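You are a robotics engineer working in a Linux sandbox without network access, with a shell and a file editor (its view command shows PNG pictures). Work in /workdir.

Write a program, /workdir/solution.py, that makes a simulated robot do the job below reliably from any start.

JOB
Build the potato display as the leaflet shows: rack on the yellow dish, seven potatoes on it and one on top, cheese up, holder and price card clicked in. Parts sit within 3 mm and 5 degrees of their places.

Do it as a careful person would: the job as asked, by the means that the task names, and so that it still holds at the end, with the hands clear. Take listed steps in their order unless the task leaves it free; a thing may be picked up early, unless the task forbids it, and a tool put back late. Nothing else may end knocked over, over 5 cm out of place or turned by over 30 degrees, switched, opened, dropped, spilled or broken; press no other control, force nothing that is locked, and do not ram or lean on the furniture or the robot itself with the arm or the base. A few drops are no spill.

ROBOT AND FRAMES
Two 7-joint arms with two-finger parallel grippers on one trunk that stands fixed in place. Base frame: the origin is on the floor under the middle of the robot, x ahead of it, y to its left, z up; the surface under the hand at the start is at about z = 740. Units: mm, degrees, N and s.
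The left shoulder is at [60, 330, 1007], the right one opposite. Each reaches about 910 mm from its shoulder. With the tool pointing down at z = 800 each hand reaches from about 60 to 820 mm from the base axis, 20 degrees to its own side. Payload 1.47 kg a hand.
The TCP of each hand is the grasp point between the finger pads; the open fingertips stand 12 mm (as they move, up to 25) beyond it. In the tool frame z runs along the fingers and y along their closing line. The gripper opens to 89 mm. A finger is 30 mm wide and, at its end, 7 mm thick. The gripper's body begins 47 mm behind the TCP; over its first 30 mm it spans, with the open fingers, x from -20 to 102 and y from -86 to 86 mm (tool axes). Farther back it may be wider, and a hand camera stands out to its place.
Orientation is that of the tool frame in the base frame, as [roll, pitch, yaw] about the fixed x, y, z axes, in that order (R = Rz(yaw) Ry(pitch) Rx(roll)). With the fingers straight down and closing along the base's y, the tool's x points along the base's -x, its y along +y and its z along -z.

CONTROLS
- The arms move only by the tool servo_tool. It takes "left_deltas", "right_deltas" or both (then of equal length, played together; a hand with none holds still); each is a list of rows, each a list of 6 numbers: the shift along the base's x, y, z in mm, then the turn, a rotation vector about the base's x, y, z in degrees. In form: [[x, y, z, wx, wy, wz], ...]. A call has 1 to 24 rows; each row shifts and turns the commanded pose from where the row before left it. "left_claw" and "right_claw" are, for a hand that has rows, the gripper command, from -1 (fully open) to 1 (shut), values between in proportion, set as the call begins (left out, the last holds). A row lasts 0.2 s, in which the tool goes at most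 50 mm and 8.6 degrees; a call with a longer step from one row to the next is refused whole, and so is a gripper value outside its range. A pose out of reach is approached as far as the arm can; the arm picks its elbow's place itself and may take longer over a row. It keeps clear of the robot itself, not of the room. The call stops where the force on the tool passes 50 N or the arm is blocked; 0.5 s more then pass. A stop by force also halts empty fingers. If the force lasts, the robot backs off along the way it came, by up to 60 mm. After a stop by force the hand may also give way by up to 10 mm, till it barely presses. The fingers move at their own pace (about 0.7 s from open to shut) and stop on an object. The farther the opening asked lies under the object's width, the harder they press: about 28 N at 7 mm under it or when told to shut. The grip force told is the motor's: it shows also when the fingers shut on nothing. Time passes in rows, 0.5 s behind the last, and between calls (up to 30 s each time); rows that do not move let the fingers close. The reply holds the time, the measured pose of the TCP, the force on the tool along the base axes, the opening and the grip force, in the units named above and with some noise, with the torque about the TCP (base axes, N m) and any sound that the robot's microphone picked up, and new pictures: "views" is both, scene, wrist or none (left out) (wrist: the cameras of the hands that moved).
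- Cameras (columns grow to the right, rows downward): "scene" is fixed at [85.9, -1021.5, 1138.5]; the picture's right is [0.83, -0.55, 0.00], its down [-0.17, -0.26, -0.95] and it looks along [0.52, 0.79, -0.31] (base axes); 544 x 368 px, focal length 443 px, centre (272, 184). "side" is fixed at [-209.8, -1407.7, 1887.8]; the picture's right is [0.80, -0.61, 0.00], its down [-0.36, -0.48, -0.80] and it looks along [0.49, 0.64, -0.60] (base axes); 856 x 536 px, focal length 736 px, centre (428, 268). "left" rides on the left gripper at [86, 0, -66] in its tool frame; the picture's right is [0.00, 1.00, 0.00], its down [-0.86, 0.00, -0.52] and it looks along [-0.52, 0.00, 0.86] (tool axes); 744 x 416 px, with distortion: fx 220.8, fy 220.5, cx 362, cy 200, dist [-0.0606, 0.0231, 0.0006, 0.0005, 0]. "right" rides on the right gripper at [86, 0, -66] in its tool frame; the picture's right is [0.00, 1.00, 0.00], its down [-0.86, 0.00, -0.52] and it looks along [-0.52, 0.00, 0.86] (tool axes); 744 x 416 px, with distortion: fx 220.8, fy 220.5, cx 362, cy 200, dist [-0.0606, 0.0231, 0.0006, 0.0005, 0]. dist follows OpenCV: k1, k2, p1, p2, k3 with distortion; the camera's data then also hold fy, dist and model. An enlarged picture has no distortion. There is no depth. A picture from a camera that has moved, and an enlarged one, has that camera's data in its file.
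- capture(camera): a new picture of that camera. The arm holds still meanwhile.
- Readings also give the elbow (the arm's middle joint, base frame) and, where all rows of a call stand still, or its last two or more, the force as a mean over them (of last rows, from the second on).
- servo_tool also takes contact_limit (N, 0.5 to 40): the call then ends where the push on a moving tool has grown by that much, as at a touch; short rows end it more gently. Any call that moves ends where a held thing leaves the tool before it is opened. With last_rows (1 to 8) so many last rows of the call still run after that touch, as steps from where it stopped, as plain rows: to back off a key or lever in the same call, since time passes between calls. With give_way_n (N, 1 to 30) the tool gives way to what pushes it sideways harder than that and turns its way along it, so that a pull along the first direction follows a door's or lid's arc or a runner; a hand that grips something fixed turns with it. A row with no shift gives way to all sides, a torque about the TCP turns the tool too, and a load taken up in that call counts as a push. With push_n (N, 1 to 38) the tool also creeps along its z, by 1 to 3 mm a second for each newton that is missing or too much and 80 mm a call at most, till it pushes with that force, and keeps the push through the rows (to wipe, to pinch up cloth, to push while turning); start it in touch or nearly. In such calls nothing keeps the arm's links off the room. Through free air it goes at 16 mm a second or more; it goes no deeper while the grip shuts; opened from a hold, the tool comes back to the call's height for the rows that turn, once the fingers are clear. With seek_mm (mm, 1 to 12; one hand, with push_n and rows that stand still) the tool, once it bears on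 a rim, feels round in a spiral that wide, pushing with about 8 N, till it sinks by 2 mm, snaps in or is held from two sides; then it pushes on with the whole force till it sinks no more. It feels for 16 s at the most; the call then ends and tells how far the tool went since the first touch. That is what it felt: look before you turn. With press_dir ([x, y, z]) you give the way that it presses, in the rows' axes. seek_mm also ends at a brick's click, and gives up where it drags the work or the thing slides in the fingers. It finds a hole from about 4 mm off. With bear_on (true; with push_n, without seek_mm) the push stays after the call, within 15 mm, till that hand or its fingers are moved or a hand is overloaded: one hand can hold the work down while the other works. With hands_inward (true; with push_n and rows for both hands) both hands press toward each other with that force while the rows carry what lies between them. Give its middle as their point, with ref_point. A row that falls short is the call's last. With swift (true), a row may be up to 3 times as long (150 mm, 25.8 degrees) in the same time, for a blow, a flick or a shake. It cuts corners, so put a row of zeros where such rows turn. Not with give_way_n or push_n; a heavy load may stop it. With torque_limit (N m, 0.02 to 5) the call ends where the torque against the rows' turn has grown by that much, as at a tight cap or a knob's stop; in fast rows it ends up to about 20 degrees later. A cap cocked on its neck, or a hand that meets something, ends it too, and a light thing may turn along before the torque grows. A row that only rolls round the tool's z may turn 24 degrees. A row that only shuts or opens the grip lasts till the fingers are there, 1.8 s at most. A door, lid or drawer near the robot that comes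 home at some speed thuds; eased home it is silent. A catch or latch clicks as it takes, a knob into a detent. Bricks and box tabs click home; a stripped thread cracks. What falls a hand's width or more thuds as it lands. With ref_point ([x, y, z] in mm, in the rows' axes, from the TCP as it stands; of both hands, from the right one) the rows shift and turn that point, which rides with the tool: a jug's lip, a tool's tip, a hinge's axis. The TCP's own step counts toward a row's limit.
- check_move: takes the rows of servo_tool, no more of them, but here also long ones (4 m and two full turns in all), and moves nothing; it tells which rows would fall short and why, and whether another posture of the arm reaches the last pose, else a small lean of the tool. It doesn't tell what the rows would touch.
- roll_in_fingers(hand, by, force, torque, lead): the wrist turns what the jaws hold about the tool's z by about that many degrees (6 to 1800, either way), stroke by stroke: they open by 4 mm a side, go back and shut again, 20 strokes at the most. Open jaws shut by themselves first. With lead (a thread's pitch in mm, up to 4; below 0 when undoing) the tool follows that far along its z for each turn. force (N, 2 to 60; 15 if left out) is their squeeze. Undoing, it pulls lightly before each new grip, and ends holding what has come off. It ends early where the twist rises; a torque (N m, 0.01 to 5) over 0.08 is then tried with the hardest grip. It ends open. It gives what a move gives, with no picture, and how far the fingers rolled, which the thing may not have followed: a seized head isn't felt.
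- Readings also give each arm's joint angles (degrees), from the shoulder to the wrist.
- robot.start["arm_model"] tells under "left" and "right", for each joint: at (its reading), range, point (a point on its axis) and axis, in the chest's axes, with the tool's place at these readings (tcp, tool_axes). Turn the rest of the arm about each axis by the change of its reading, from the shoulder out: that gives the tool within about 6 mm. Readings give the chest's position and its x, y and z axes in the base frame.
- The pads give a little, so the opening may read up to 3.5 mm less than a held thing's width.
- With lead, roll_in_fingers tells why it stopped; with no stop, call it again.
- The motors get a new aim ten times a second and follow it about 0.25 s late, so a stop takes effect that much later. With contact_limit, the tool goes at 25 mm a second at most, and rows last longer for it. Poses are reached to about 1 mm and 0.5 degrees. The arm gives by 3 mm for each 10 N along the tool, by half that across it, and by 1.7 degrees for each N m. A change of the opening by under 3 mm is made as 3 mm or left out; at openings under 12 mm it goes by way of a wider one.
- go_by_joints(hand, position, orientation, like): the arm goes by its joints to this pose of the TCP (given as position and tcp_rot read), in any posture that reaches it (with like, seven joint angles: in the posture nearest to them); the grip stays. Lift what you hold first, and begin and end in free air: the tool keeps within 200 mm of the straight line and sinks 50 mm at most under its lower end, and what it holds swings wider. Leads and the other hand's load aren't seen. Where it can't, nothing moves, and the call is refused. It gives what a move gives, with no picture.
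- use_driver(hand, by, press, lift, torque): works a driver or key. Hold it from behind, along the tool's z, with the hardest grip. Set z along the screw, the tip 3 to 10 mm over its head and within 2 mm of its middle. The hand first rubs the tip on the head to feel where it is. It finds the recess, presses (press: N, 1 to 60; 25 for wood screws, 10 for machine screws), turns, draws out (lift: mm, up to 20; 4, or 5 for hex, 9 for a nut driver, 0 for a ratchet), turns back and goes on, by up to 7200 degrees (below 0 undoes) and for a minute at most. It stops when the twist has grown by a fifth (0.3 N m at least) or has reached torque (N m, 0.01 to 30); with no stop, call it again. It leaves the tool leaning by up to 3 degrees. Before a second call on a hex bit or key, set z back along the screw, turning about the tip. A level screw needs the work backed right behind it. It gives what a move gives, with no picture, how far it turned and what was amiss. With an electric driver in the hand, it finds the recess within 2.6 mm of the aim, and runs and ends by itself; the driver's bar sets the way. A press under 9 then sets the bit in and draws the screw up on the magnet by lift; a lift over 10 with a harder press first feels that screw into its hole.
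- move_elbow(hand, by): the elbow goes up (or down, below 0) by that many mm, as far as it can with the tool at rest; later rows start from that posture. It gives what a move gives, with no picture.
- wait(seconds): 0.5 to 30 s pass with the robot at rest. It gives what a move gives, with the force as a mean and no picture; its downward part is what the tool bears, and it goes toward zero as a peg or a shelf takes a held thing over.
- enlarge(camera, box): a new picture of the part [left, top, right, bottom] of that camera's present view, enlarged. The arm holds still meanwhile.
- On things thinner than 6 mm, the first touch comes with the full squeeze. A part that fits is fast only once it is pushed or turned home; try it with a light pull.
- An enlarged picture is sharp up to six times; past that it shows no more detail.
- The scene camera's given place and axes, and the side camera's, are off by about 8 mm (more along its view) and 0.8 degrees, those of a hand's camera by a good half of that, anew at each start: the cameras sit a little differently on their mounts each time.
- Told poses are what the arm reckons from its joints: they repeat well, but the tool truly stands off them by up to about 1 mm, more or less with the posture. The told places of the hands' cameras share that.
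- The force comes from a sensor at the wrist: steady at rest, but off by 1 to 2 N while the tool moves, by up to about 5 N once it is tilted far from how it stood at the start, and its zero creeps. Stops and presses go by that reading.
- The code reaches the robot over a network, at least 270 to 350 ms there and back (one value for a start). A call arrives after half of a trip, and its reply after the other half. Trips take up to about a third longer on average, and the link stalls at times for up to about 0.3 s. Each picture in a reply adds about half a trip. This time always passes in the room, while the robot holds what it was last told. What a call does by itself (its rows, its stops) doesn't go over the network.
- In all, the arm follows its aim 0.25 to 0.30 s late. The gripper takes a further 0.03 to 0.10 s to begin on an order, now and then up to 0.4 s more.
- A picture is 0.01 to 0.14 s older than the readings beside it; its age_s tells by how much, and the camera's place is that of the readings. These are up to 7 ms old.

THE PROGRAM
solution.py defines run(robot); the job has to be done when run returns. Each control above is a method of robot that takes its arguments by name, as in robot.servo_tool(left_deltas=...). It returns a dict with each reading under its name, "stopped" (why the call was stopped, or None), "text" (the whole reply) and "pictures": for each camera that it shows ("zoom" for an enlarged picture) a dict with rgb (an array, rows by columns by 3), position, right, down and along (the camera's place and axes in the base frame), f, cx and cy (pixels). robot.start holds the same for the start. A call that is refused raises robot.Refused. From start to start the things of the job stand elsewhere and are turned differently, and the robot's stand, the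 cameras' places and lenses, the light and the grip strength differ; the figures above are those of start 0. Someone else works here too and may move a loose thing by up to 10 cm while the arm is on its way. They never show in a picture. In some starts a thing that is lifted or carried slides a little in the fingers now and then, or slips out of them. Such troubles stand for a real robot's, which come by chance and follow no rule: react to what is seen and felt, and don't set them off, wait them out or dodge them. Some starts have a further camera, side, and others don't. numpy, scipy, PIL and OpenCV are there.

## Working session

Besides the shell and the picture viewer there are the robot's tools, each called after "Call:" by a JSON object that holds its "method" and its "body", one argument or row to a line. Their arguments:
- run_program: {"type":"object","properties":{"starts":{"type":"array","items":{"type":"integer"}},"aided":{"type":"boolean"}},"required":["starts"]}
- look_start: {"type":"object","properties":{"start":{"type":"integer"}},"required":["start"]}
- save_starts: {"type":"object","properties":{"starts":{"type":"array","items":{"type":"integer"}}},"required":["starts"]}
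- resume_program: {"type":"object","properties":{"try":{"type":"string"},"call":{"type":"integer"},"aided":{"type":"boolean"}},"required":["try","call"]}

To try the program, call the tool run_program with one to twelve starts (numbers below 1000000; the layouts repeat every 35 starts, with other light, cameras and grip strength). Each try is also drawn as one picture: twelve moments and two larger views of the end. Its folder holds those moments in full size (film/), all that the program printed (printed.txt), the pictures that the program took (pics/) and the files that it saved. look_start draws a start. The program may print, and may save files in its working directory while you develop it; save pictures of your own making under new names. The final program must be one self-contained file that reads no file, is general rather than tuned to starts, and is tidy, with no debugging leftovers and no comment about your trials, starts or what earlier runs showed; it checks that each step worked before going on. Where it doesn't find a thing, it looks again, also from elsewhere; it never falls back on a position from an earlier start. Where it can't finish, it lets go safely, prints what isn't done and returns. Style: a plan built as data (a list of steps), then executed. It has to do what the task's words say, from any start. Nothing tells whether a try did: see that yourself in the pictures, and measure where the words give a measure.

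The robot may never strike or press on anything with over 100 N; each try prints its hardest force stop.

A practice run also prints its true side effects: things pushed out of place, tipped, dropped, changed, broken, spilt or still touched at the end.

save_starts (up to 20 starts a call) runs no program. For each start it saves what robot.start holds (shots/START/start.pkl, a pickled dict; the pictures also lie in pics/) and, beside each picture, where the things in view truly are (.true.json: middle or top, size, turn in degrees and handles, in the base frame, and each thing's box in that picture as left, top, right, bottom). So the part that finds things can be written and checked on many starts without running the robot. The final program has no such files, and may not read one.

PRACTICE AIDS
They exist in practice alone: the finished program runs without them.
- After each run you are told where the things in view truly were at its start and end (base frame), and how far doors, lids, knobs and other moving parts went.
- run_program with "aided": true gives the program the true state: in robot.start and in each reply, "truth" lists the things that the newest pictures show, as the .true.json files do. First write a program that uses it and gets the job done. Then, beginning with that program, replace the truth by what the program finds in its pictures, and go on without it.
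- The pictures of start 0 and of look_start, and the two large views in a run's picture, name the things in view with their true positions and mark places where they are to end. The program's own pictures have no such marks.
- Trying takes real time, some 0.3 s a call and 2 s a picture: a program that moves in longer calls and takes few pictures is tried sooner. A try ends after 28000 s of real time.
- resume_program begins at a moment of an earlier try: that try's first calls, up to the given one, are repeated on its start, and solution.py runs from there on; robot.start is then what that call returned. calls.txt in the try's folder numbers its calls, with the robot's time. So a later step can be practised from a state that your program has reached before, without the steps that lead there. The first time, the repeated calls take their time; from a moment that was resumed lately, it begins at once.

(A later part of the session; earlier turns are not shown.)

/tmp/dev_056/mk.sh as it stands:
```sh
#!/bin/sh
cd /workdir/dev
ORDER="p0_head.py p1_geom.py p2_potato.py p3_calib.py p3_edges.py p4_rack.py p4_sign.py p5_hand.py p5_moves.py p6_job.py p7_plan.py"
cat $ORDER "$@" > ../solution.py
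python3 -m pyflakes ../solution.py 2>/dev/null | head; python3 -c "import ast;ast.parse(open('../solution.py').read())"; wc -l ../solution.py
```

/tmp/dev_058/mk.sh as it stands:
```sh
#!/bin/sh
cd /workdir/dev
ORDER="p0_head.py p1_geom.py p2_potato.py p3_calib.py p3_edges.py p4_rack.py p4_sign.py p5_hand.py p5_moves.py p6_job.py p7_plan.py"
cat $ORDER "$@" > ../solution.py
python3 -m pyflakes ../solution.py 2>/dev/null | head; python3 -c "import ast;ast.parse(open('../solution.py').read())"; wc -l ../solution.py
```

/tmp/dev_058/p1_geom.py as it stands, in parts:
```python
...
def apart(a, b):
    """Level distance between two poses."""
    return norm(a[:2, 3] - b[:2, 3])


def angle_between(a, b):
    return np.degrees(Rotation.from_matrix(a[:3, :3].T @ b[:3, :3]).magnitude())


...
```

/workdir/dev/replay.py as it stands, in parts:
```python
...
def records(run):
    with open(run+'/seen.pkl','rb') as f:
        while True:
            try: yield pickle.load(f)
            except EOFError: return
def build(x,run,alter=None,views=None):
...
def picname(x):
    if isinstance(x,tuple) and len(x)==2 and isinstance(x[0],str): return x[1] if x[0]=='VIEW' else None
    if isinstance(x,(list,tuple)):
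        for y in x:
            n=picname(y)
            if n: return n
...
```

```bash
cd /workdir/dev; sed -n 461,930p p6_job.py
```

```text
        view = hand.picture()
        seen = see_outline([(view, holder_model(view, holder, 26), lightness)], guesses, FLAT, least=0.4)
        self.last_look('holder', seen is not None and apart(seen, holder) < 6)
        need(hand.push(grip, 5, 8), 'the fingers met something on their way to the holder')
        hand.take(holder, 9, 14, 'holder')

    def leave_holder(self):
        """Lets go of the stem and backs out from under the bar."""
        hand = self.right
        away = upright(hand.aim @ hand.load)[:3, :3] @ (0, -28, 14)
        hand.let_go(36)
        hand.go(shifted(hand.aim, *away), step=10)
        hand.rise(self.height, step=25)
        hand.let_go(OPEN)

    def display(self):
        """Balls that cover what stands up from the rack."""
        potatoes = [(x, y, z - 18, 32) for x, y, z in map(PLACES.get, self.filled)]
        return placed(self.rack, RACK_BALLS + potatoes + ([] if self.holder is None else SIGN_BALLS))

    def room_along(self, stroke):
        """How far the right hand stays from the display along some poses, and above the first and the last."""
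        display = self.display()
        above = [shifted(pose, z=rise) for pose in (stroke[0], stroke[-1]) for rise in range(40, 241, 40)]
        return min(self.right.clearance(pose, display) for pose in [*stroke, *above])

    def right_bound(self):
        """How far to the right the table is known to go, by where the rack and the block have lain."""
        return min(self.table_edge, apply(self.block, BLOCK_ENDS)[:, 1].min())

    def block_goal(self, grip):
        """Where to draw the block to; if it can be, to where the sign will leave room for shoving it back."""
        hand, display, edge, sign = self.right, self.display(), self.right_bound(), placed(self.rack, SIGN_BALLS)

        def room_at(pose):
            return min(beyond_rim(self.dish, apply(pose, BLOCK_AND_HAND[:, :3])).min(),
                       apply(pose, BLOCK_ENDS)[:, 1].min() - edge + 40,
                       hand.clearance(pose @ level(0, -28, 0) @ grip, display) + 15)

        def serves(pose, margin, room):
            return self.handy(pose, margin) and hand.clearance(shove_on_block(hand, pose, pose)[0], sign) > room

        goals = (plan_draw(self.block, lambda pose: serves(pose, margin, room), room_at)
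                 for margin, room in ((24, 20), (24, -np.inf), (10, -np.inf)))
        return need(next((goal for goal in goals if goal is not None), None), 'there is no room to draw the block')

    def draw_block(self):
        """Draws the block nearer by the holder's stem, in two pulls where the first needs a flat hand."""
        hand, block = self.right, self.block
        grip = inv(block) @ hand.easiest([stem_grip(block @ HOLDER_STAND, tilt) for tilt in (30, 45, 60)], REACH - 10)
        way = arc(block, self.block_goal(grip), 8)
        if tilt_of(grip) < 145:
            near = [hand.stretch(stem_grip(pose @ HOLDER_STAND, 30)) < 590 for pose in way] + [True]
            way = way[:near.index(True) + 1]
        holder = need(see_standing_holder(self.found, block), 'the holder is not seen in the block')
        self.take_holder(holder, 180 - tilt_of(grip))
        self.block_home = block if self.block_home is None else self.block_home
        grip = inv(block) @ hand.aim
        moved = hand.follow([pose @ grip for pose in way], contact_limit=15)
        self.block = upright(hand.aim @ inv(grip), BLOCK_Z)
        self.leave_holder()
        need(moved, 'the block sticks')

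    def shove(self, way, width):
        """Pushes a thing with two fingertips that bear on its near side."""
        hand = self.right
        hand.travel(shifted(way[0], z=45), self.height, width=width)
        need(hand.push(way[0], 5, 6), 'the fingers met something on their way down')
        hand.follow(way[1:], contact_limit=30)
        hand.go(shifted(hand.aim, *turn('z', facing_of(hand.aim)) @ (-15, 0, 10)), step=10)
        hand.rise(self.height, width=OPEN)

    def block_back(self):
        if self.block_home is None:
            return True
        self.find_block()
        return (apart(self.block, self.block_home) < 35 + 2 * self.attempt
                and angle_between(self.block, self.block_home) < 20)

    def return_block(self):
        """Shoves the block as near to its home as lets the hand stay clear of the display, or else drags it."""
        def cost(home):
            crowding = max(0, 45 - self.room_along(shove_on_block(self.right, self.block, home)))
            return apart(home, self.block_home) + angle_between(home, self.block_home) + 4 * crowding

        home = min(nearby(self.block_home, x=(18, 18), y=(18, 18), yaw=(12, 6)), key=cost)
        aside, ahead, _ = apply(inv(self.block), home[:3, 3])
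        way = shove_on_block(self.right, self.block, home)
        if ahead > abs(aside) / 2 and self.room_along(way) > 5:
            self.shove(way, OPEN)
        else:
            home = self.block_home @ level(0, -15, 0)
            spots = drag_spots(self.block, home)
            self.drag(apply(self.block, spots), apply(home, spots))
        self.block = home

    def dish_back(self):
        return self.dish_home is None or (self.find_dish() and apart(self.dish, self.dish_home) < 35)

    def return_dish(self):
        self.shove(plan_shove(self.right, self.dish, self.dish_home, (0, -DISH_HALF - 16, -6), (30,)), 60)
        self.dish = self.dish_home

    # ---- the holder and the card

    def push_home(self, goal, force, feeling):
        """Pushes what is held down, feeling for its mouth if asked; True where it snaps in or withstands a pull."""
        hand = self.right
        if hand.push(shifted(goal, z=-5), 1.5, force) and not hand.heard_snap and hand.read('contact_force')[2] < 3:
            hand.push(shifted(goal, z=-14), 1.5, force)
        if feeling and not hand.heard_snap and hand.pose[2, 3] > goal[2, 3] + 4 and hand.holds:
            hand.send([[0] * 6] * 2, push_n=force, seek_mm=4, press_dir=[0, 0, -1])
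            hand.aim = hand.pose
        return hand.heard_snap or (hand.pose[2, 3] < goal[2, 3] + 4 and hand.is_fast())

    def click_in(self, name, seat, line_up, depth, force):
        """Clicks what is held into its seat; while it is above the mouth, the cameras line it up first."""
        hand = self.right
        hand.heard_snap = False
        self.begun.add(name)
        for attempt in range(4):
            if (hand.aim @ hand.load)[2, 3] > seat()[2, 3] + depth:
                line_up(depth)
            goal = hand.carrying_to(seat())
            if hand.heard_snap or self.push_home(goal, force, feeling=attempt > 0):
                self.clicked.add(name)
                return
            need(hand.holds, f'the {name} has left the fingers')
            hand.go(shifted(hand.aim, z=goal[2, 3] + depth + 9 - hand.aim[2, 3]), step=5)
        raise Trouble(f'the {name} does not click in')

    def is_home(self, name, pose, seat, shift, angle):
        return name in self.clicked and self.close_enough(pose, seat, shift, angle) and pose[2, 3] < seat[2, 3] + 3

    def holder_seat(self):
        return upright(self.rack) @ HOLDER_SEAT

    def holder_sits(self):
        if 'holder' not in self.begun or self.right.holds:
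            return False
        need(self.find_rack_on_dish(), 'the rack is not seen on the dish')
        seat = self.holder_seat()
        for height in (170, 240):
            self.holder = see_set_holder(self.overhead(seat @ level(0, 0, 125), height, 60), seat)
            if self.holder is not None:
                break
        return self.is_home('holder', self.holder, seat, 4, 4)

    def line_up_holder(self, depth):
        """Measures the holder in the fingers where its grey tip shows against a potato, and brings it over the socket."""
        hand = self.right
        for _ in range(3):
            hand.go(hand.carrying_to(self.place('back right') @ level(0, 6, 18)), step=15)
            expected = hand.pose @ hand.load
            wide, close = hand.picture(), hand.close_up(expected[:3, 3], 30)
            looks = [(wide, bar_model(wide, expected), blackness(wide)), (close, tip_model(close, expected), greyness)]
            hand.seen_holding(see_outline(looks, hand.slid((6, 1.5), (10, 1)), AXES, least=0.4), 'holder')
            hand.go(shifted(hand.carrying_to(self.holder_seat()), z=58), step=15)
            hand.settle(shifted(hand.carrying_to(self.holder_seat()), z=depth + 6))
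            wide, expected = hand.picture(), hand.pose @ hand.load
            self.confirm_rack(wide, FLAT, RACK_REAR)
            look = wide, bar_model(wide, expected), blackness(wide)
            again = see_outline([look], hand.slid((6, 1.5), (0, 1)), ('y', 'z'), least=0.4)
            if again is not None and norm(again[:3, 3] - expected[:3, 3]) < 1.3:
                break
            hand.go(shifted(hand.aim, z=28), step=15)

    def bring_holder(self):
        """Takes the holder from the block, or from where it has fallen, and carries it over the rack."""
        hand = self.right
        if not hand.holds:
            need(self.find_rack_on_dish(), 'the rack is not seen on the dish')
            standing = see_standing_holder(self.find_block(), self.block)
            if standing is None:
                self.pick_up_holder()
            else:
                self.take_holder(standing, 30)
            hand.go(shifted(hand.aim, z=35), step=8)
        over = hand.carrying_to(self.place('back right'))
        hand.travel(shifted(over, z=25), over[2, 3] + 44, step=30)

    def set_holder(self):
        """Clicks the holder into the rack; one that already stands in the socket is taken there."""
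        if self.holder is None or self.right.holds:
            self.bring_holder()
        else:
            self.take_holder(self.holder, 30)
        self.height = 990
        self.click_in('holder', self.holder_seat, self.line_up_holder, SOCKET[2], 16)
        self.leave_holder()

    def watch_sign(self):
        """A picture of the holder's bar and the card from the left hand."""
        bar = apply(self.holder, (0, 0, 150))
        toward = self.left.bearing(self.holder) + 12
        eyes = [self.left.eye_at(bar - turn('z', toward) @ (back, 0, -130), toward + 188, -15)
                for back in range(280, 540, 20)]
        pose = self.left.easiest(eyes, REACH - 30)
        if apart(self.left.aim, pose) > 10:
            if not self.right.holds:
                self.park(self.right)
            self.left.travel(pose, self.height)
        return self.left.close_up(bar, 75)

    def bar_in(self, view, box):
        """The holder as the left hand sees it."""
        look = view, holder_model(view, self.holder, 95, box), lightness
        guesses = nearby(self.holder, x=(9, 1.5), z=(9, 1.5))
        return need(see_outline([look], guesses, UPRIGHT), 'the holder is not where it was')

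    def card_seat(self):
        return self.holder @ CARD_SEAT

    def line_up_card(self, depth):
        """Measures the card against the bar in one picture, so that what the left arm is off drops out."""
        hand, seat = self.right, self.card_seat()
        for _ in range(4):
            hand.pause()
            view = self.watch_sign()
            bar = self.bar_in(view, BAR)
            card = see_card_at_bar(view, bar, hand.slid((10, 2), (12, 1.5)), (0, 55))
            hand.seen_holding(None if card is None else self.holder @ inv(bar) @ card, 'card')
            hover = shifted(hand.carrying_to(seat), z=depth + 15)
            lined_up = apart(hand.pose @ hand.load, seat) < 0.6 and angle_between(hand.pose, hover) < 0.8
            hand.settle(hover)
            if lined_up:
                break

    def card_sits(self):
        if 'card' not in self.begun or self.right.holds:
            return False
        view = self.watch_sign()
        bar = self.bar_in(view, BAR_FRONT)
        card = see_card_at_bar(view, bar, nearby(bar @ CARD_SEAT, x=(4, 2), z=(12, 2), pitch=(6, 3)), (18, 71))
        self.card = None if card is None else self.holder @ inv(bar) @ card
        return self.is_home('card', self.card, self.card_seat(), 2.5, 3)

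    def take_card(self, card):
        """Takes a standing card by its upper edge; if it stands in the block, after a last look at that."""
        hand = self.right
        grip = card_grip(card, self.card_tilt(card)[0])
        hand.travel(shifted(grip, z=35), self.height, width=24)
        if card[2, 3] < BLOCK_Z:
            view = hand.picture()
            edges = block_model(view, self.block)
            look = view, edges[edges[:, 0] < 0], woodiness
            block = see_outline([look], nearby(self.block, x=(9, 3), y=(9, 3)), FLAT, gap=3, least=0.3)
            self.last_look('block', block is not None and apart(block, self.block) < 8)
        hand.settle(shifted(grip, z=25))
        need(hand.push(grip, 5, 4), 'the fingers met the card on their way down')
        hand.take(card, 0.8, 3.5, 'card')

    def bring_card(self):
        """Takes the card from the block, or from where it has fallen, and carries it over the holder."""
        hand = self.right
        if not hand.holds:
            standing = see_standing_card(self.find_block(), self.block)
            if (standing is None or tilt_of(standing) > 1) and self.find_fallen('card'):
                self.pick_up_card()
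            else:
                self.take_card(need(standing, 'the card is not to be seen'))
                hand.go(shifted(hand.aim, z=45), step=8)
        above = shifted(self.card_seat(), z=30)
        if apart(hand.aim @ hand.load, above) > 60:
            besides = [hand.carrying_to(above @ level(130, -back, 0)) for back in range(0, 121, 30)]
            beside = hand.easiest(besides, REACH - 10)
            hand.rise(beside[2, 3], step=25)
            hand.go(beside, step=30)
        hand.go(hand.carrying_to(above), step=20)

    def set_card(self):
        """Clicks the card into the holder; one that already stands in the slot is taken there."""
        hand = self.right
        if self.card is None or hand.holds:
            self.bring_card()
        else:
            self.take_card(self.card)
        self.height = 1045
        self.click_in('card', self.card_seat, self.line_up_card, BAR[1][2] - CARD_SEAT[2, 3], 10)
        hand.let_go(30)
        hand.go(shifted(hand.aim, *self.holder[:3, :3] @ (50, -5, 40)), step=15)
        hand.let_go(OPEN)

    # ---- a holder or card that has fallen

    def find_fallen(self, name):
        """Whether the holder or the card is found lying on the table; the search begins where it was last left."""
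        def spot(view):
            poses = spot_holder(view) if name == 'holder' else spot_cards(view, self.block)
            return [pose for pose in poses
                    if beyond_rim(self.dish, pose[:3, 3]) > 0 and pose[1, 3] > self.right_bound() - 160]

        see = see_lying_holder if name == 'holder' else see_lying_card
        for guess in self.candidates(self.fallen.get(name), spot, 920, 215):
            self.fallen[name] = see(self.overhead(guess, 330, 110), guess, self.block)
            if self.fallen[name] is not None:
                self.block_home = self.block if self.block_home is None else self.block_home
                return True
        return False

    def room_on_table(self, pose):
        """How much room the right hand has with its fingertips down on the table; below zero where it cannot go."""
        hand, fingers = self.right, apply(pose, list(itertools.product((-15, 15), (-24, 0, 24), (25, 10))))
        balls = np.r_[self.display(), placed(self.block, BLOCK_BALLS)]
        return min(beyond_block(self.block, fingers).min(), hand.clearance(pose, balls),
                   REACH + 8 - hand.stretch(shifted(pose, z=20)), 160 - hand.wrist_turn(pose))

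    def take_lying_holder(self, grip):
        """Lowers the open fingers astride the holder till they touch, and shuts them just above that."""
        hand = self.right
        hand.travel(hand.under(grip, grip[2, 3] + 40), self.height, width=32)
        hand.settle(hand.aim)
        need(not hand.push(shifted(grip, z=-6), 3, 3), 'the fingers do not find the table')
        hand.settle(shifted(hand.pose, z=0.8))
        lying = upright(self.fallen['holder'], TABLE_Z + 4 + hand.pose[2, 3] - grip[2, 3])
        hand.take(lying @ HOLDER_LYING, 8, 19, 'holder')

    def pick_up_holder(self):
        """Takes a fallen holder by its neck; one that cannot be taken so is first laid where it can."""
        def room_at(lying):
            parts = apply(lying, [(-49, 0, 0), (49, 0, 0), (0, -123, 0)])
            grips = neck_grip(lying), hand.carrying_to(lying @ HOLDER_LYING)
            room = min(beyond_block(self.block, parts).min() - 10, beyond_rim(self.dish, parts).min() - 10,
                       parts[:, 1].min() - self.right_bound() + 40, *map(self.room_on_table, grips))
            strain = sum(0.05 * hand.wrist_turn(grip) + 0.1 * max(0, 380 - hand.stretch(grip)) for grip in grips)
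            return min(room, 20) - strain

        hand = self.right
        for _ in range(4):
            need(self.find_fallen('holder'), 'the holder is not to be seen')
            lying = self.fallen['holder']
            if tilt_of(lying) < 5 and lying[2, 3] < TABLE_Z + 12 and self.room_on_table(neck_grip(lying)) > 5:
                self.take_lying_holder(neck_grip(lying))
                hand.source = self.block @ HOLDER_STAND
                return
            grips = [grip for grip in lying_grips(lying) if self.room_on_table(grip) > -10]
            need(len(grips) > 0, 'the holder has fallen out of reach')
            grips.sort(key=lambda grip: -min(self.room_on_table(grip), 8))
            self.take_lying_holder(grips[self.attempt % len(grips)])
            goal = max((level(x, y, TABLE_Z + 5, yaw) for x, y in OPEN_GROUND for yaw in range(-240, 1, 20)), key=room_at)
            hand.travel(shifted(hand.carrying_to(goal @ HOLDER_LYING), z=30), 900, step=25)
            hand.push(shifted(hand.aim, z=-35), 3, 3)
            self.fallen['holder'] = goal
            hand.let_go(32)
            hand.withdraw(self.height)
        raise Trouble('the holder does not come to lie where it can be taken')

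    def drag(self, spots, goals, spin=0):
        """Presses the fingertips on the first spot that it can drag to its goal; parted ones also turn the thing."""
        def feasible(stroke):
            return max(map(hand.stretch, stroke)) < REACH + 8 and self.room_along(stroke) > 5

        hand = self.right
        facing = hand.bearing(level(*spots[0]))
        manners = ((0, spin), (0, 0), (20, 0), (35, 0), (50, 0))
        strokes = ((fingertips_on(spot, facing + aside - twirl / 2, tilt),
                    fingertips_on(goal, facing + aside + twirl / 2, tilt))
                   for spot, goal in zip(spots, goals) for tilt, twirl in manners for aside in (0, -30, 30, -60, 60))
        start, end = need(next(filter(feasible, strokes), None), 'what is to be dragged lies out of reach')
        hand.travel(hand.under(start, start[2, 3] + 25), self.height, width=20 if spin else 0)
        need(not hand.push(shifted(start, z=-10), 3, 3), 'the fingers find nothing to drag')
        end[2, 3] = hand.aim[2, 3]
        hand.follow(hand.path(end, 5, 4, (0, 0, 0)), push_n=8, press_dir=[0, 0, -1], contact_limit=20)
        hand.aim = hand.pose
        hand.withdraw(self.height)

    def drag_card(self, card, stop, spin):
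        """Drags the card toward a stop; it follows most of the way and part of the turn."""
        def bother(spot):
            return 0.002 * spot @ way - min(beyond_block(self.block, spot), 50)

        way = (stop - card[:3, 3]) * (1, 1, 0)
        way *= min(1.1, 110 / norm(way))
        spots = [spot for radius in (16, 28) for spot in sorted(apply(card, ring((0, 0, 1), radius)), key=bother)]
        self.drag(spots, spots + way, np.clip(spin / 0.6, -90, 90))
        self.fallen['card'] = shifted(card, *0.8 * way)

    def free_card(self, card):
        """Drags the block from under a card that leans on it."""
        along, uphill = apply(inv(self.block), card[:3, 3])[0], -card[:3, 2] * (1, 1, 0) / norm(card[:2, 2])
        spots = apply(self.block, [(x, 0, 0) for x in sorted(range(-100, 101, 10), key=abs) if abs(x - along) > 80])
        self.drag(spots, spots + 28 * uphill)
        self.block = shifted(self.block, *25 * uphill)
        self.find_block()

    def pinch_card(self, card, tilt, edge):
        """Takes a card that juts over the table's front edge by its faces, with a level hand."""
        hand, card = self.right, upright(card, TABLE_Z + 2) @ CARD_LYING
        grip = card_grip(card, tilt)
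        foremost = apply(inv(edge) @ grip, [(15, 0, 25), (-15, 0, 25)])[:, 0].max()
        grip = shifted(grip, *edge[:3, 0] * min(0, -3 - foremost))
        upper, lower = edge @ tool((100, 0, 260), -90), grip @ level(0, 0, -30)
        hand.travel(upper, self.height, width=24)
        posture = list(hand.read('joint angles'))
        try:
            hand.swing(shifted(lower, z=200), LEVEL_POSTURE)
            hand.go(lower, step=15)
            hand.settle(lower)
            need(hand.push(grip, 4, 4), 'the fingers met something on their way to the card')
            hand.take(card, 0.8, 3.5, 'card')
            hand.source = self.block @ CARD_STAND
        finally:
            hand.withdraw(TABLE_Z + 200)
            hand.swing(upper, posture)

    def pick_up_card(self):
        """Drags a fallen card to the table's front edge, turning it on the way, and takes it there."""
        def room_at(points):
            return np.min([beyond_block(self.block, points) - 62, beyond_rim(self.dish, points) - 100,
                           points[:, 1] - rightmost, 865 - norm(points[:, :2] - hand.shoulder[:2], axis=1)], 0)

        hand, tilt = self.right, min(self.card_tilts(self.rack), default=55)
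        hand.travel(hand.eye_at(EDGE_VIEW, 0, 0), self.height, width=OPEN)
        edge = need(see_table_edge(hand.picture()), 'the table\'s edge is not to be seen')
        rightmost = min(edge[1, 3], self.right_bound()) - 20
        for _ in range(25):
            card = self.fallen['card']
            x, y, _ = apply(inv(edge), card[:3, 3])
            spin = wrap(yaw_of(edge) + 120 - tilt - yaw_of(card))
            if tilt_of(card) > 10 and beyond_block(self.block, card[:3, 3]) < 55:
                self.free_card(card)
            elif x > 160 or abs(y) > 20 or abs(spin) > (15 if x < 60 else 8):
                lane, corners = apply(edge, (210 if x < 140 else 100, 0, 0)), apply(self.block, ROUND_BLOCK)
                self.drag_card(card, plan_route(upright(card, TABLE_Z)[:3, 3], lane, corners, room_at), spin)
            elif x > 14:
                self.drag_card(card, apply(edge, (max(10, x / 4), 0, 0)), spin)
            else:
                return self.pinch_card(card, tilt, edge)
            need(self.find_fallen('card'), 'the card is not to be seen')
        raise Trouble('the card does not come to the table\'s edge')

    # ---- ending a step

    def hands_clear(self):
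        return all(not hand.holds and apart(hand.aim, PARKING[hand.name]) < 5 for hand in (self.left, self.right))

    def clear_hands(self):
        self.recover()
        self.park(self.left)
        self.park(self.right)

    def put_back(self, hand):
        """Sets what a hand holds down where it was taken; what is fast stays where it is."""
        if not hand.is_fast():
            source = hand.carrying_to(hand.source)
            hand.travel(hand.under(source, source[2, 3] + 40), self.height)
            hand.push(shifted(source, z=-1), 3, 5)
            need(hand.pose[2, 3] < source[2, 3] + 5, 'something is in the way')
        hand.let_go(hand.load_width + 14)

    def recover(self, for_good=False):
        """Puts what is held back and raises both hands; for good, what cannot be put back is set down where it is."""
        for hand in (self.left, self.right):
            hand.ease_off()
            if hand.holds:
                with contextlib.suppress(Trouble):
                    self.put_back(hand)
            if hand.holds and for_good:
                hand.push(shifted(hand.aim, z=TABLE_Z + 25 - hand.aim[2, 3]), 5, 3)
                hand.let_go(hand.load_width + 14)
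            if not hand.holds and (hand.load is not None or hand.read('width') < 10):
                hand.let_go(hand.read('width') + 20)
            hand.withdraw(self.height)
            if not hand.holds:
                hand.let_go(OPEN)
```

```bash
cd /workdir/dev; sed -n 228,300p dbg.py; cat py; cat margins.py | head -50
```

```text
    log('    DRAG to', np.round(stop[:2]), 'spin %.0f' % spin); return _dc(self, card, stop, spin)
Job.drag_card = _drag

_vi = View.__init__
def _vinit(self, *a):
    _vi(self, *a); self.pic = TRUTH.get('pic')
View.__init__ = _vinit
_rec, _depth = open('seen.pkl', 'wb'), [0]
def _plain(x):
    if isinstance(x, View): return ('VIEW', x.pic)
    if callable(x): return ('FUNC', 'blackness' if x.__name__ == '<lambda>' else x.__name__)
    if isinstance(x, list) and x and all(isinstance(y, np.ndarray) and y.shape == (4, 4) for y in x): return ('POSES', np.array(x, 'f4'))
    if isinstance(x, list): return [_plain(y) for y in x]
    if isinstance(x, tuple): return tuple(_plain(y) for y in x)
    return x
def _recorded(name):
    f = globals()[name]
    def g(*a, **k):
        if _depth[0]: return f(*a, **k)
        a = [list(x) if hasattr(x, '__next__') else x for x in a]
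        _depth[0] += 1
        try: r = f(*a, **k)
        finally: _depth[0] -= 1
        _pk.dump((name, TAG[-1], _plain(a), k, r), _rec); _rec.flush()
        return r
    globals()[name] = g
for _n in ('see_dish', 'see_rack', 'see_lying_rack', 'dish_still_at', 'see_block', 'see_potato', 'see_face_down', 'see_standing_holder', 'see_standing_card', 'see_set_holder', 'see_card_at_bar', 'see_lying_card', 'see_lying_holder', 'see_table_edge', 'see_outline', 'spot_dish', 'spot_rack', 'spot_block', 'spot_potatoes'):
    _recorded(_n)
#!/bin/sh
cd /workdir/dev; PYTHONPATH=/workdir/dev:$PYTHONPATH exec python3 "$@"
import re,glob,sys,collections,numpy as np
np.set_printoptions(suppress=True,linewidth=170,precision=2)
pat=sys.argv[1] if len(sys.argv)>1 else '0[45]*'
S=collections.defaultdict(list)
for log in sorted(glob.glob(f'../runs/{pat}/log.txt')):
    run=log.split('/')[2]; prev=None; k=0
    for l in open(log):
        m=re.match(r'\s+(\d+)_(\w+) (see_\w+) (None|\(.*?\)) ([-\d.]+)',l)
        if not m: continue
        k=k+1 if prev==(m[1],m[3]) else 0; prev=(m[1],m[3])
        S[(m[2],m[3],k)].append((float(m[5]),m[4]!='None',run,m[1]))
for key in sorted(S):
    A=S[key]; ok=[a for a in A if a[1]]; no=[a for a in A if not a[1]]
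    if len(A)<8: continue
    print('%-22s %-16s %d'%key,'ok %4d'%len(ok),np.percentile([a[0] for a in ok],[0,2,10,50]) if ok else '','| none %d'%len(no),'in %d runs'%len({a[2] for a in no}),np.percentile([a[0] for a in no],[50,90,100]) if no else '')
```

```bash
cd /workdir/dev; ./mk.sh dbg.py; cat > /tmp/stress.py <<'EOF'
import sys, glob, collections, time
from replay import *
import cv2
rng=np.random.default_rng(0)
def gain(g): return lambda im: np.clip(im*g,0,255).astype(np.float32)
ALT={
 'dark0.7':gain(0.7),
 'bright1.25':gain(1.25),
 'warm':gain(np.array([1.08,1,0.9],'f4')),
 'cool':gain(np.array([0.92,1,1.1],'f4')),
 'blurnoise':lambda im: np.clip(cv2.GaussianBlur(im,(0,0),0.9)+rng.normal(0,4,im.shape),0,255).astype(np.float32),
}
runs=sorted(glob.glob(sys.argv[1]))
out=open(sys.argv[2],'w')
for run in runs:
    cnt=collections.Counter()
    for name,tag,a,k,r in records(run):
        if name.startswith('spot'): continue
        cnt[(name,tag)]+=1
        if cnt[(name,tag)]>3: continue
        P=r[0] if isinstance(r,tuple) else r
        if P is None or (isinstance(P,list) and not P): continue
        f=getattr(lib,name)
        for an,alt in ALT.items():
            try:
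                q=f(*build(a,run,alt),**k)
            except Exception as e:
                print(run[8:],name,tag,picname(a),an,'EXC',repr(e)[:80],file=out,flush=True); continue
            Q=q[0] if isinstance(q,tuple) else q
            if isinstance(P,(bool,np.bool_)):
                res='same' if bool(Q)==bool(P) else 'FLIP'
            elif Q is None or (isinstance(Q,list) and not Q): res='NONE'
            elif isinstance(P,list): res='%.2f 0'%apart(P[0],Q[0])
            else: res='%.2f %.2f'%(norm(P[:3,3]-Q[:3,3]),angle_between(P,Q))
            print(run[8:],name,tag,picname(a),an,res,file=out,flush=True)
EOF
nohup ./py /tmp/stress.py '../runs/059_*' /tmp/stress059.txt > /tmp/stress.log 2>&1 &
sleep 45; cat /tmp/stress.log; wc -l /tmp/stress059.txt; tail -5 /tmp/stress059.txt
```

```text
2430 ../solution.py
362 /tmp/stress059.txt
059_start266 see_outline takeholder 034_takeholder_rw warm 0.01 0.00
059_start266 see_outline takeholder 034_takeholder_rw cool 0.00 0.00
059_start266 see_outline takeholder 034_takeholder_rw blurnoise 0.13 0.01
059_start266 see_block findblock 035_findblock_rz dark0.7 0.02 0.01
059_start266 see_block findblock 035_findblock_rz bright1.25 0.04 0.01
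```

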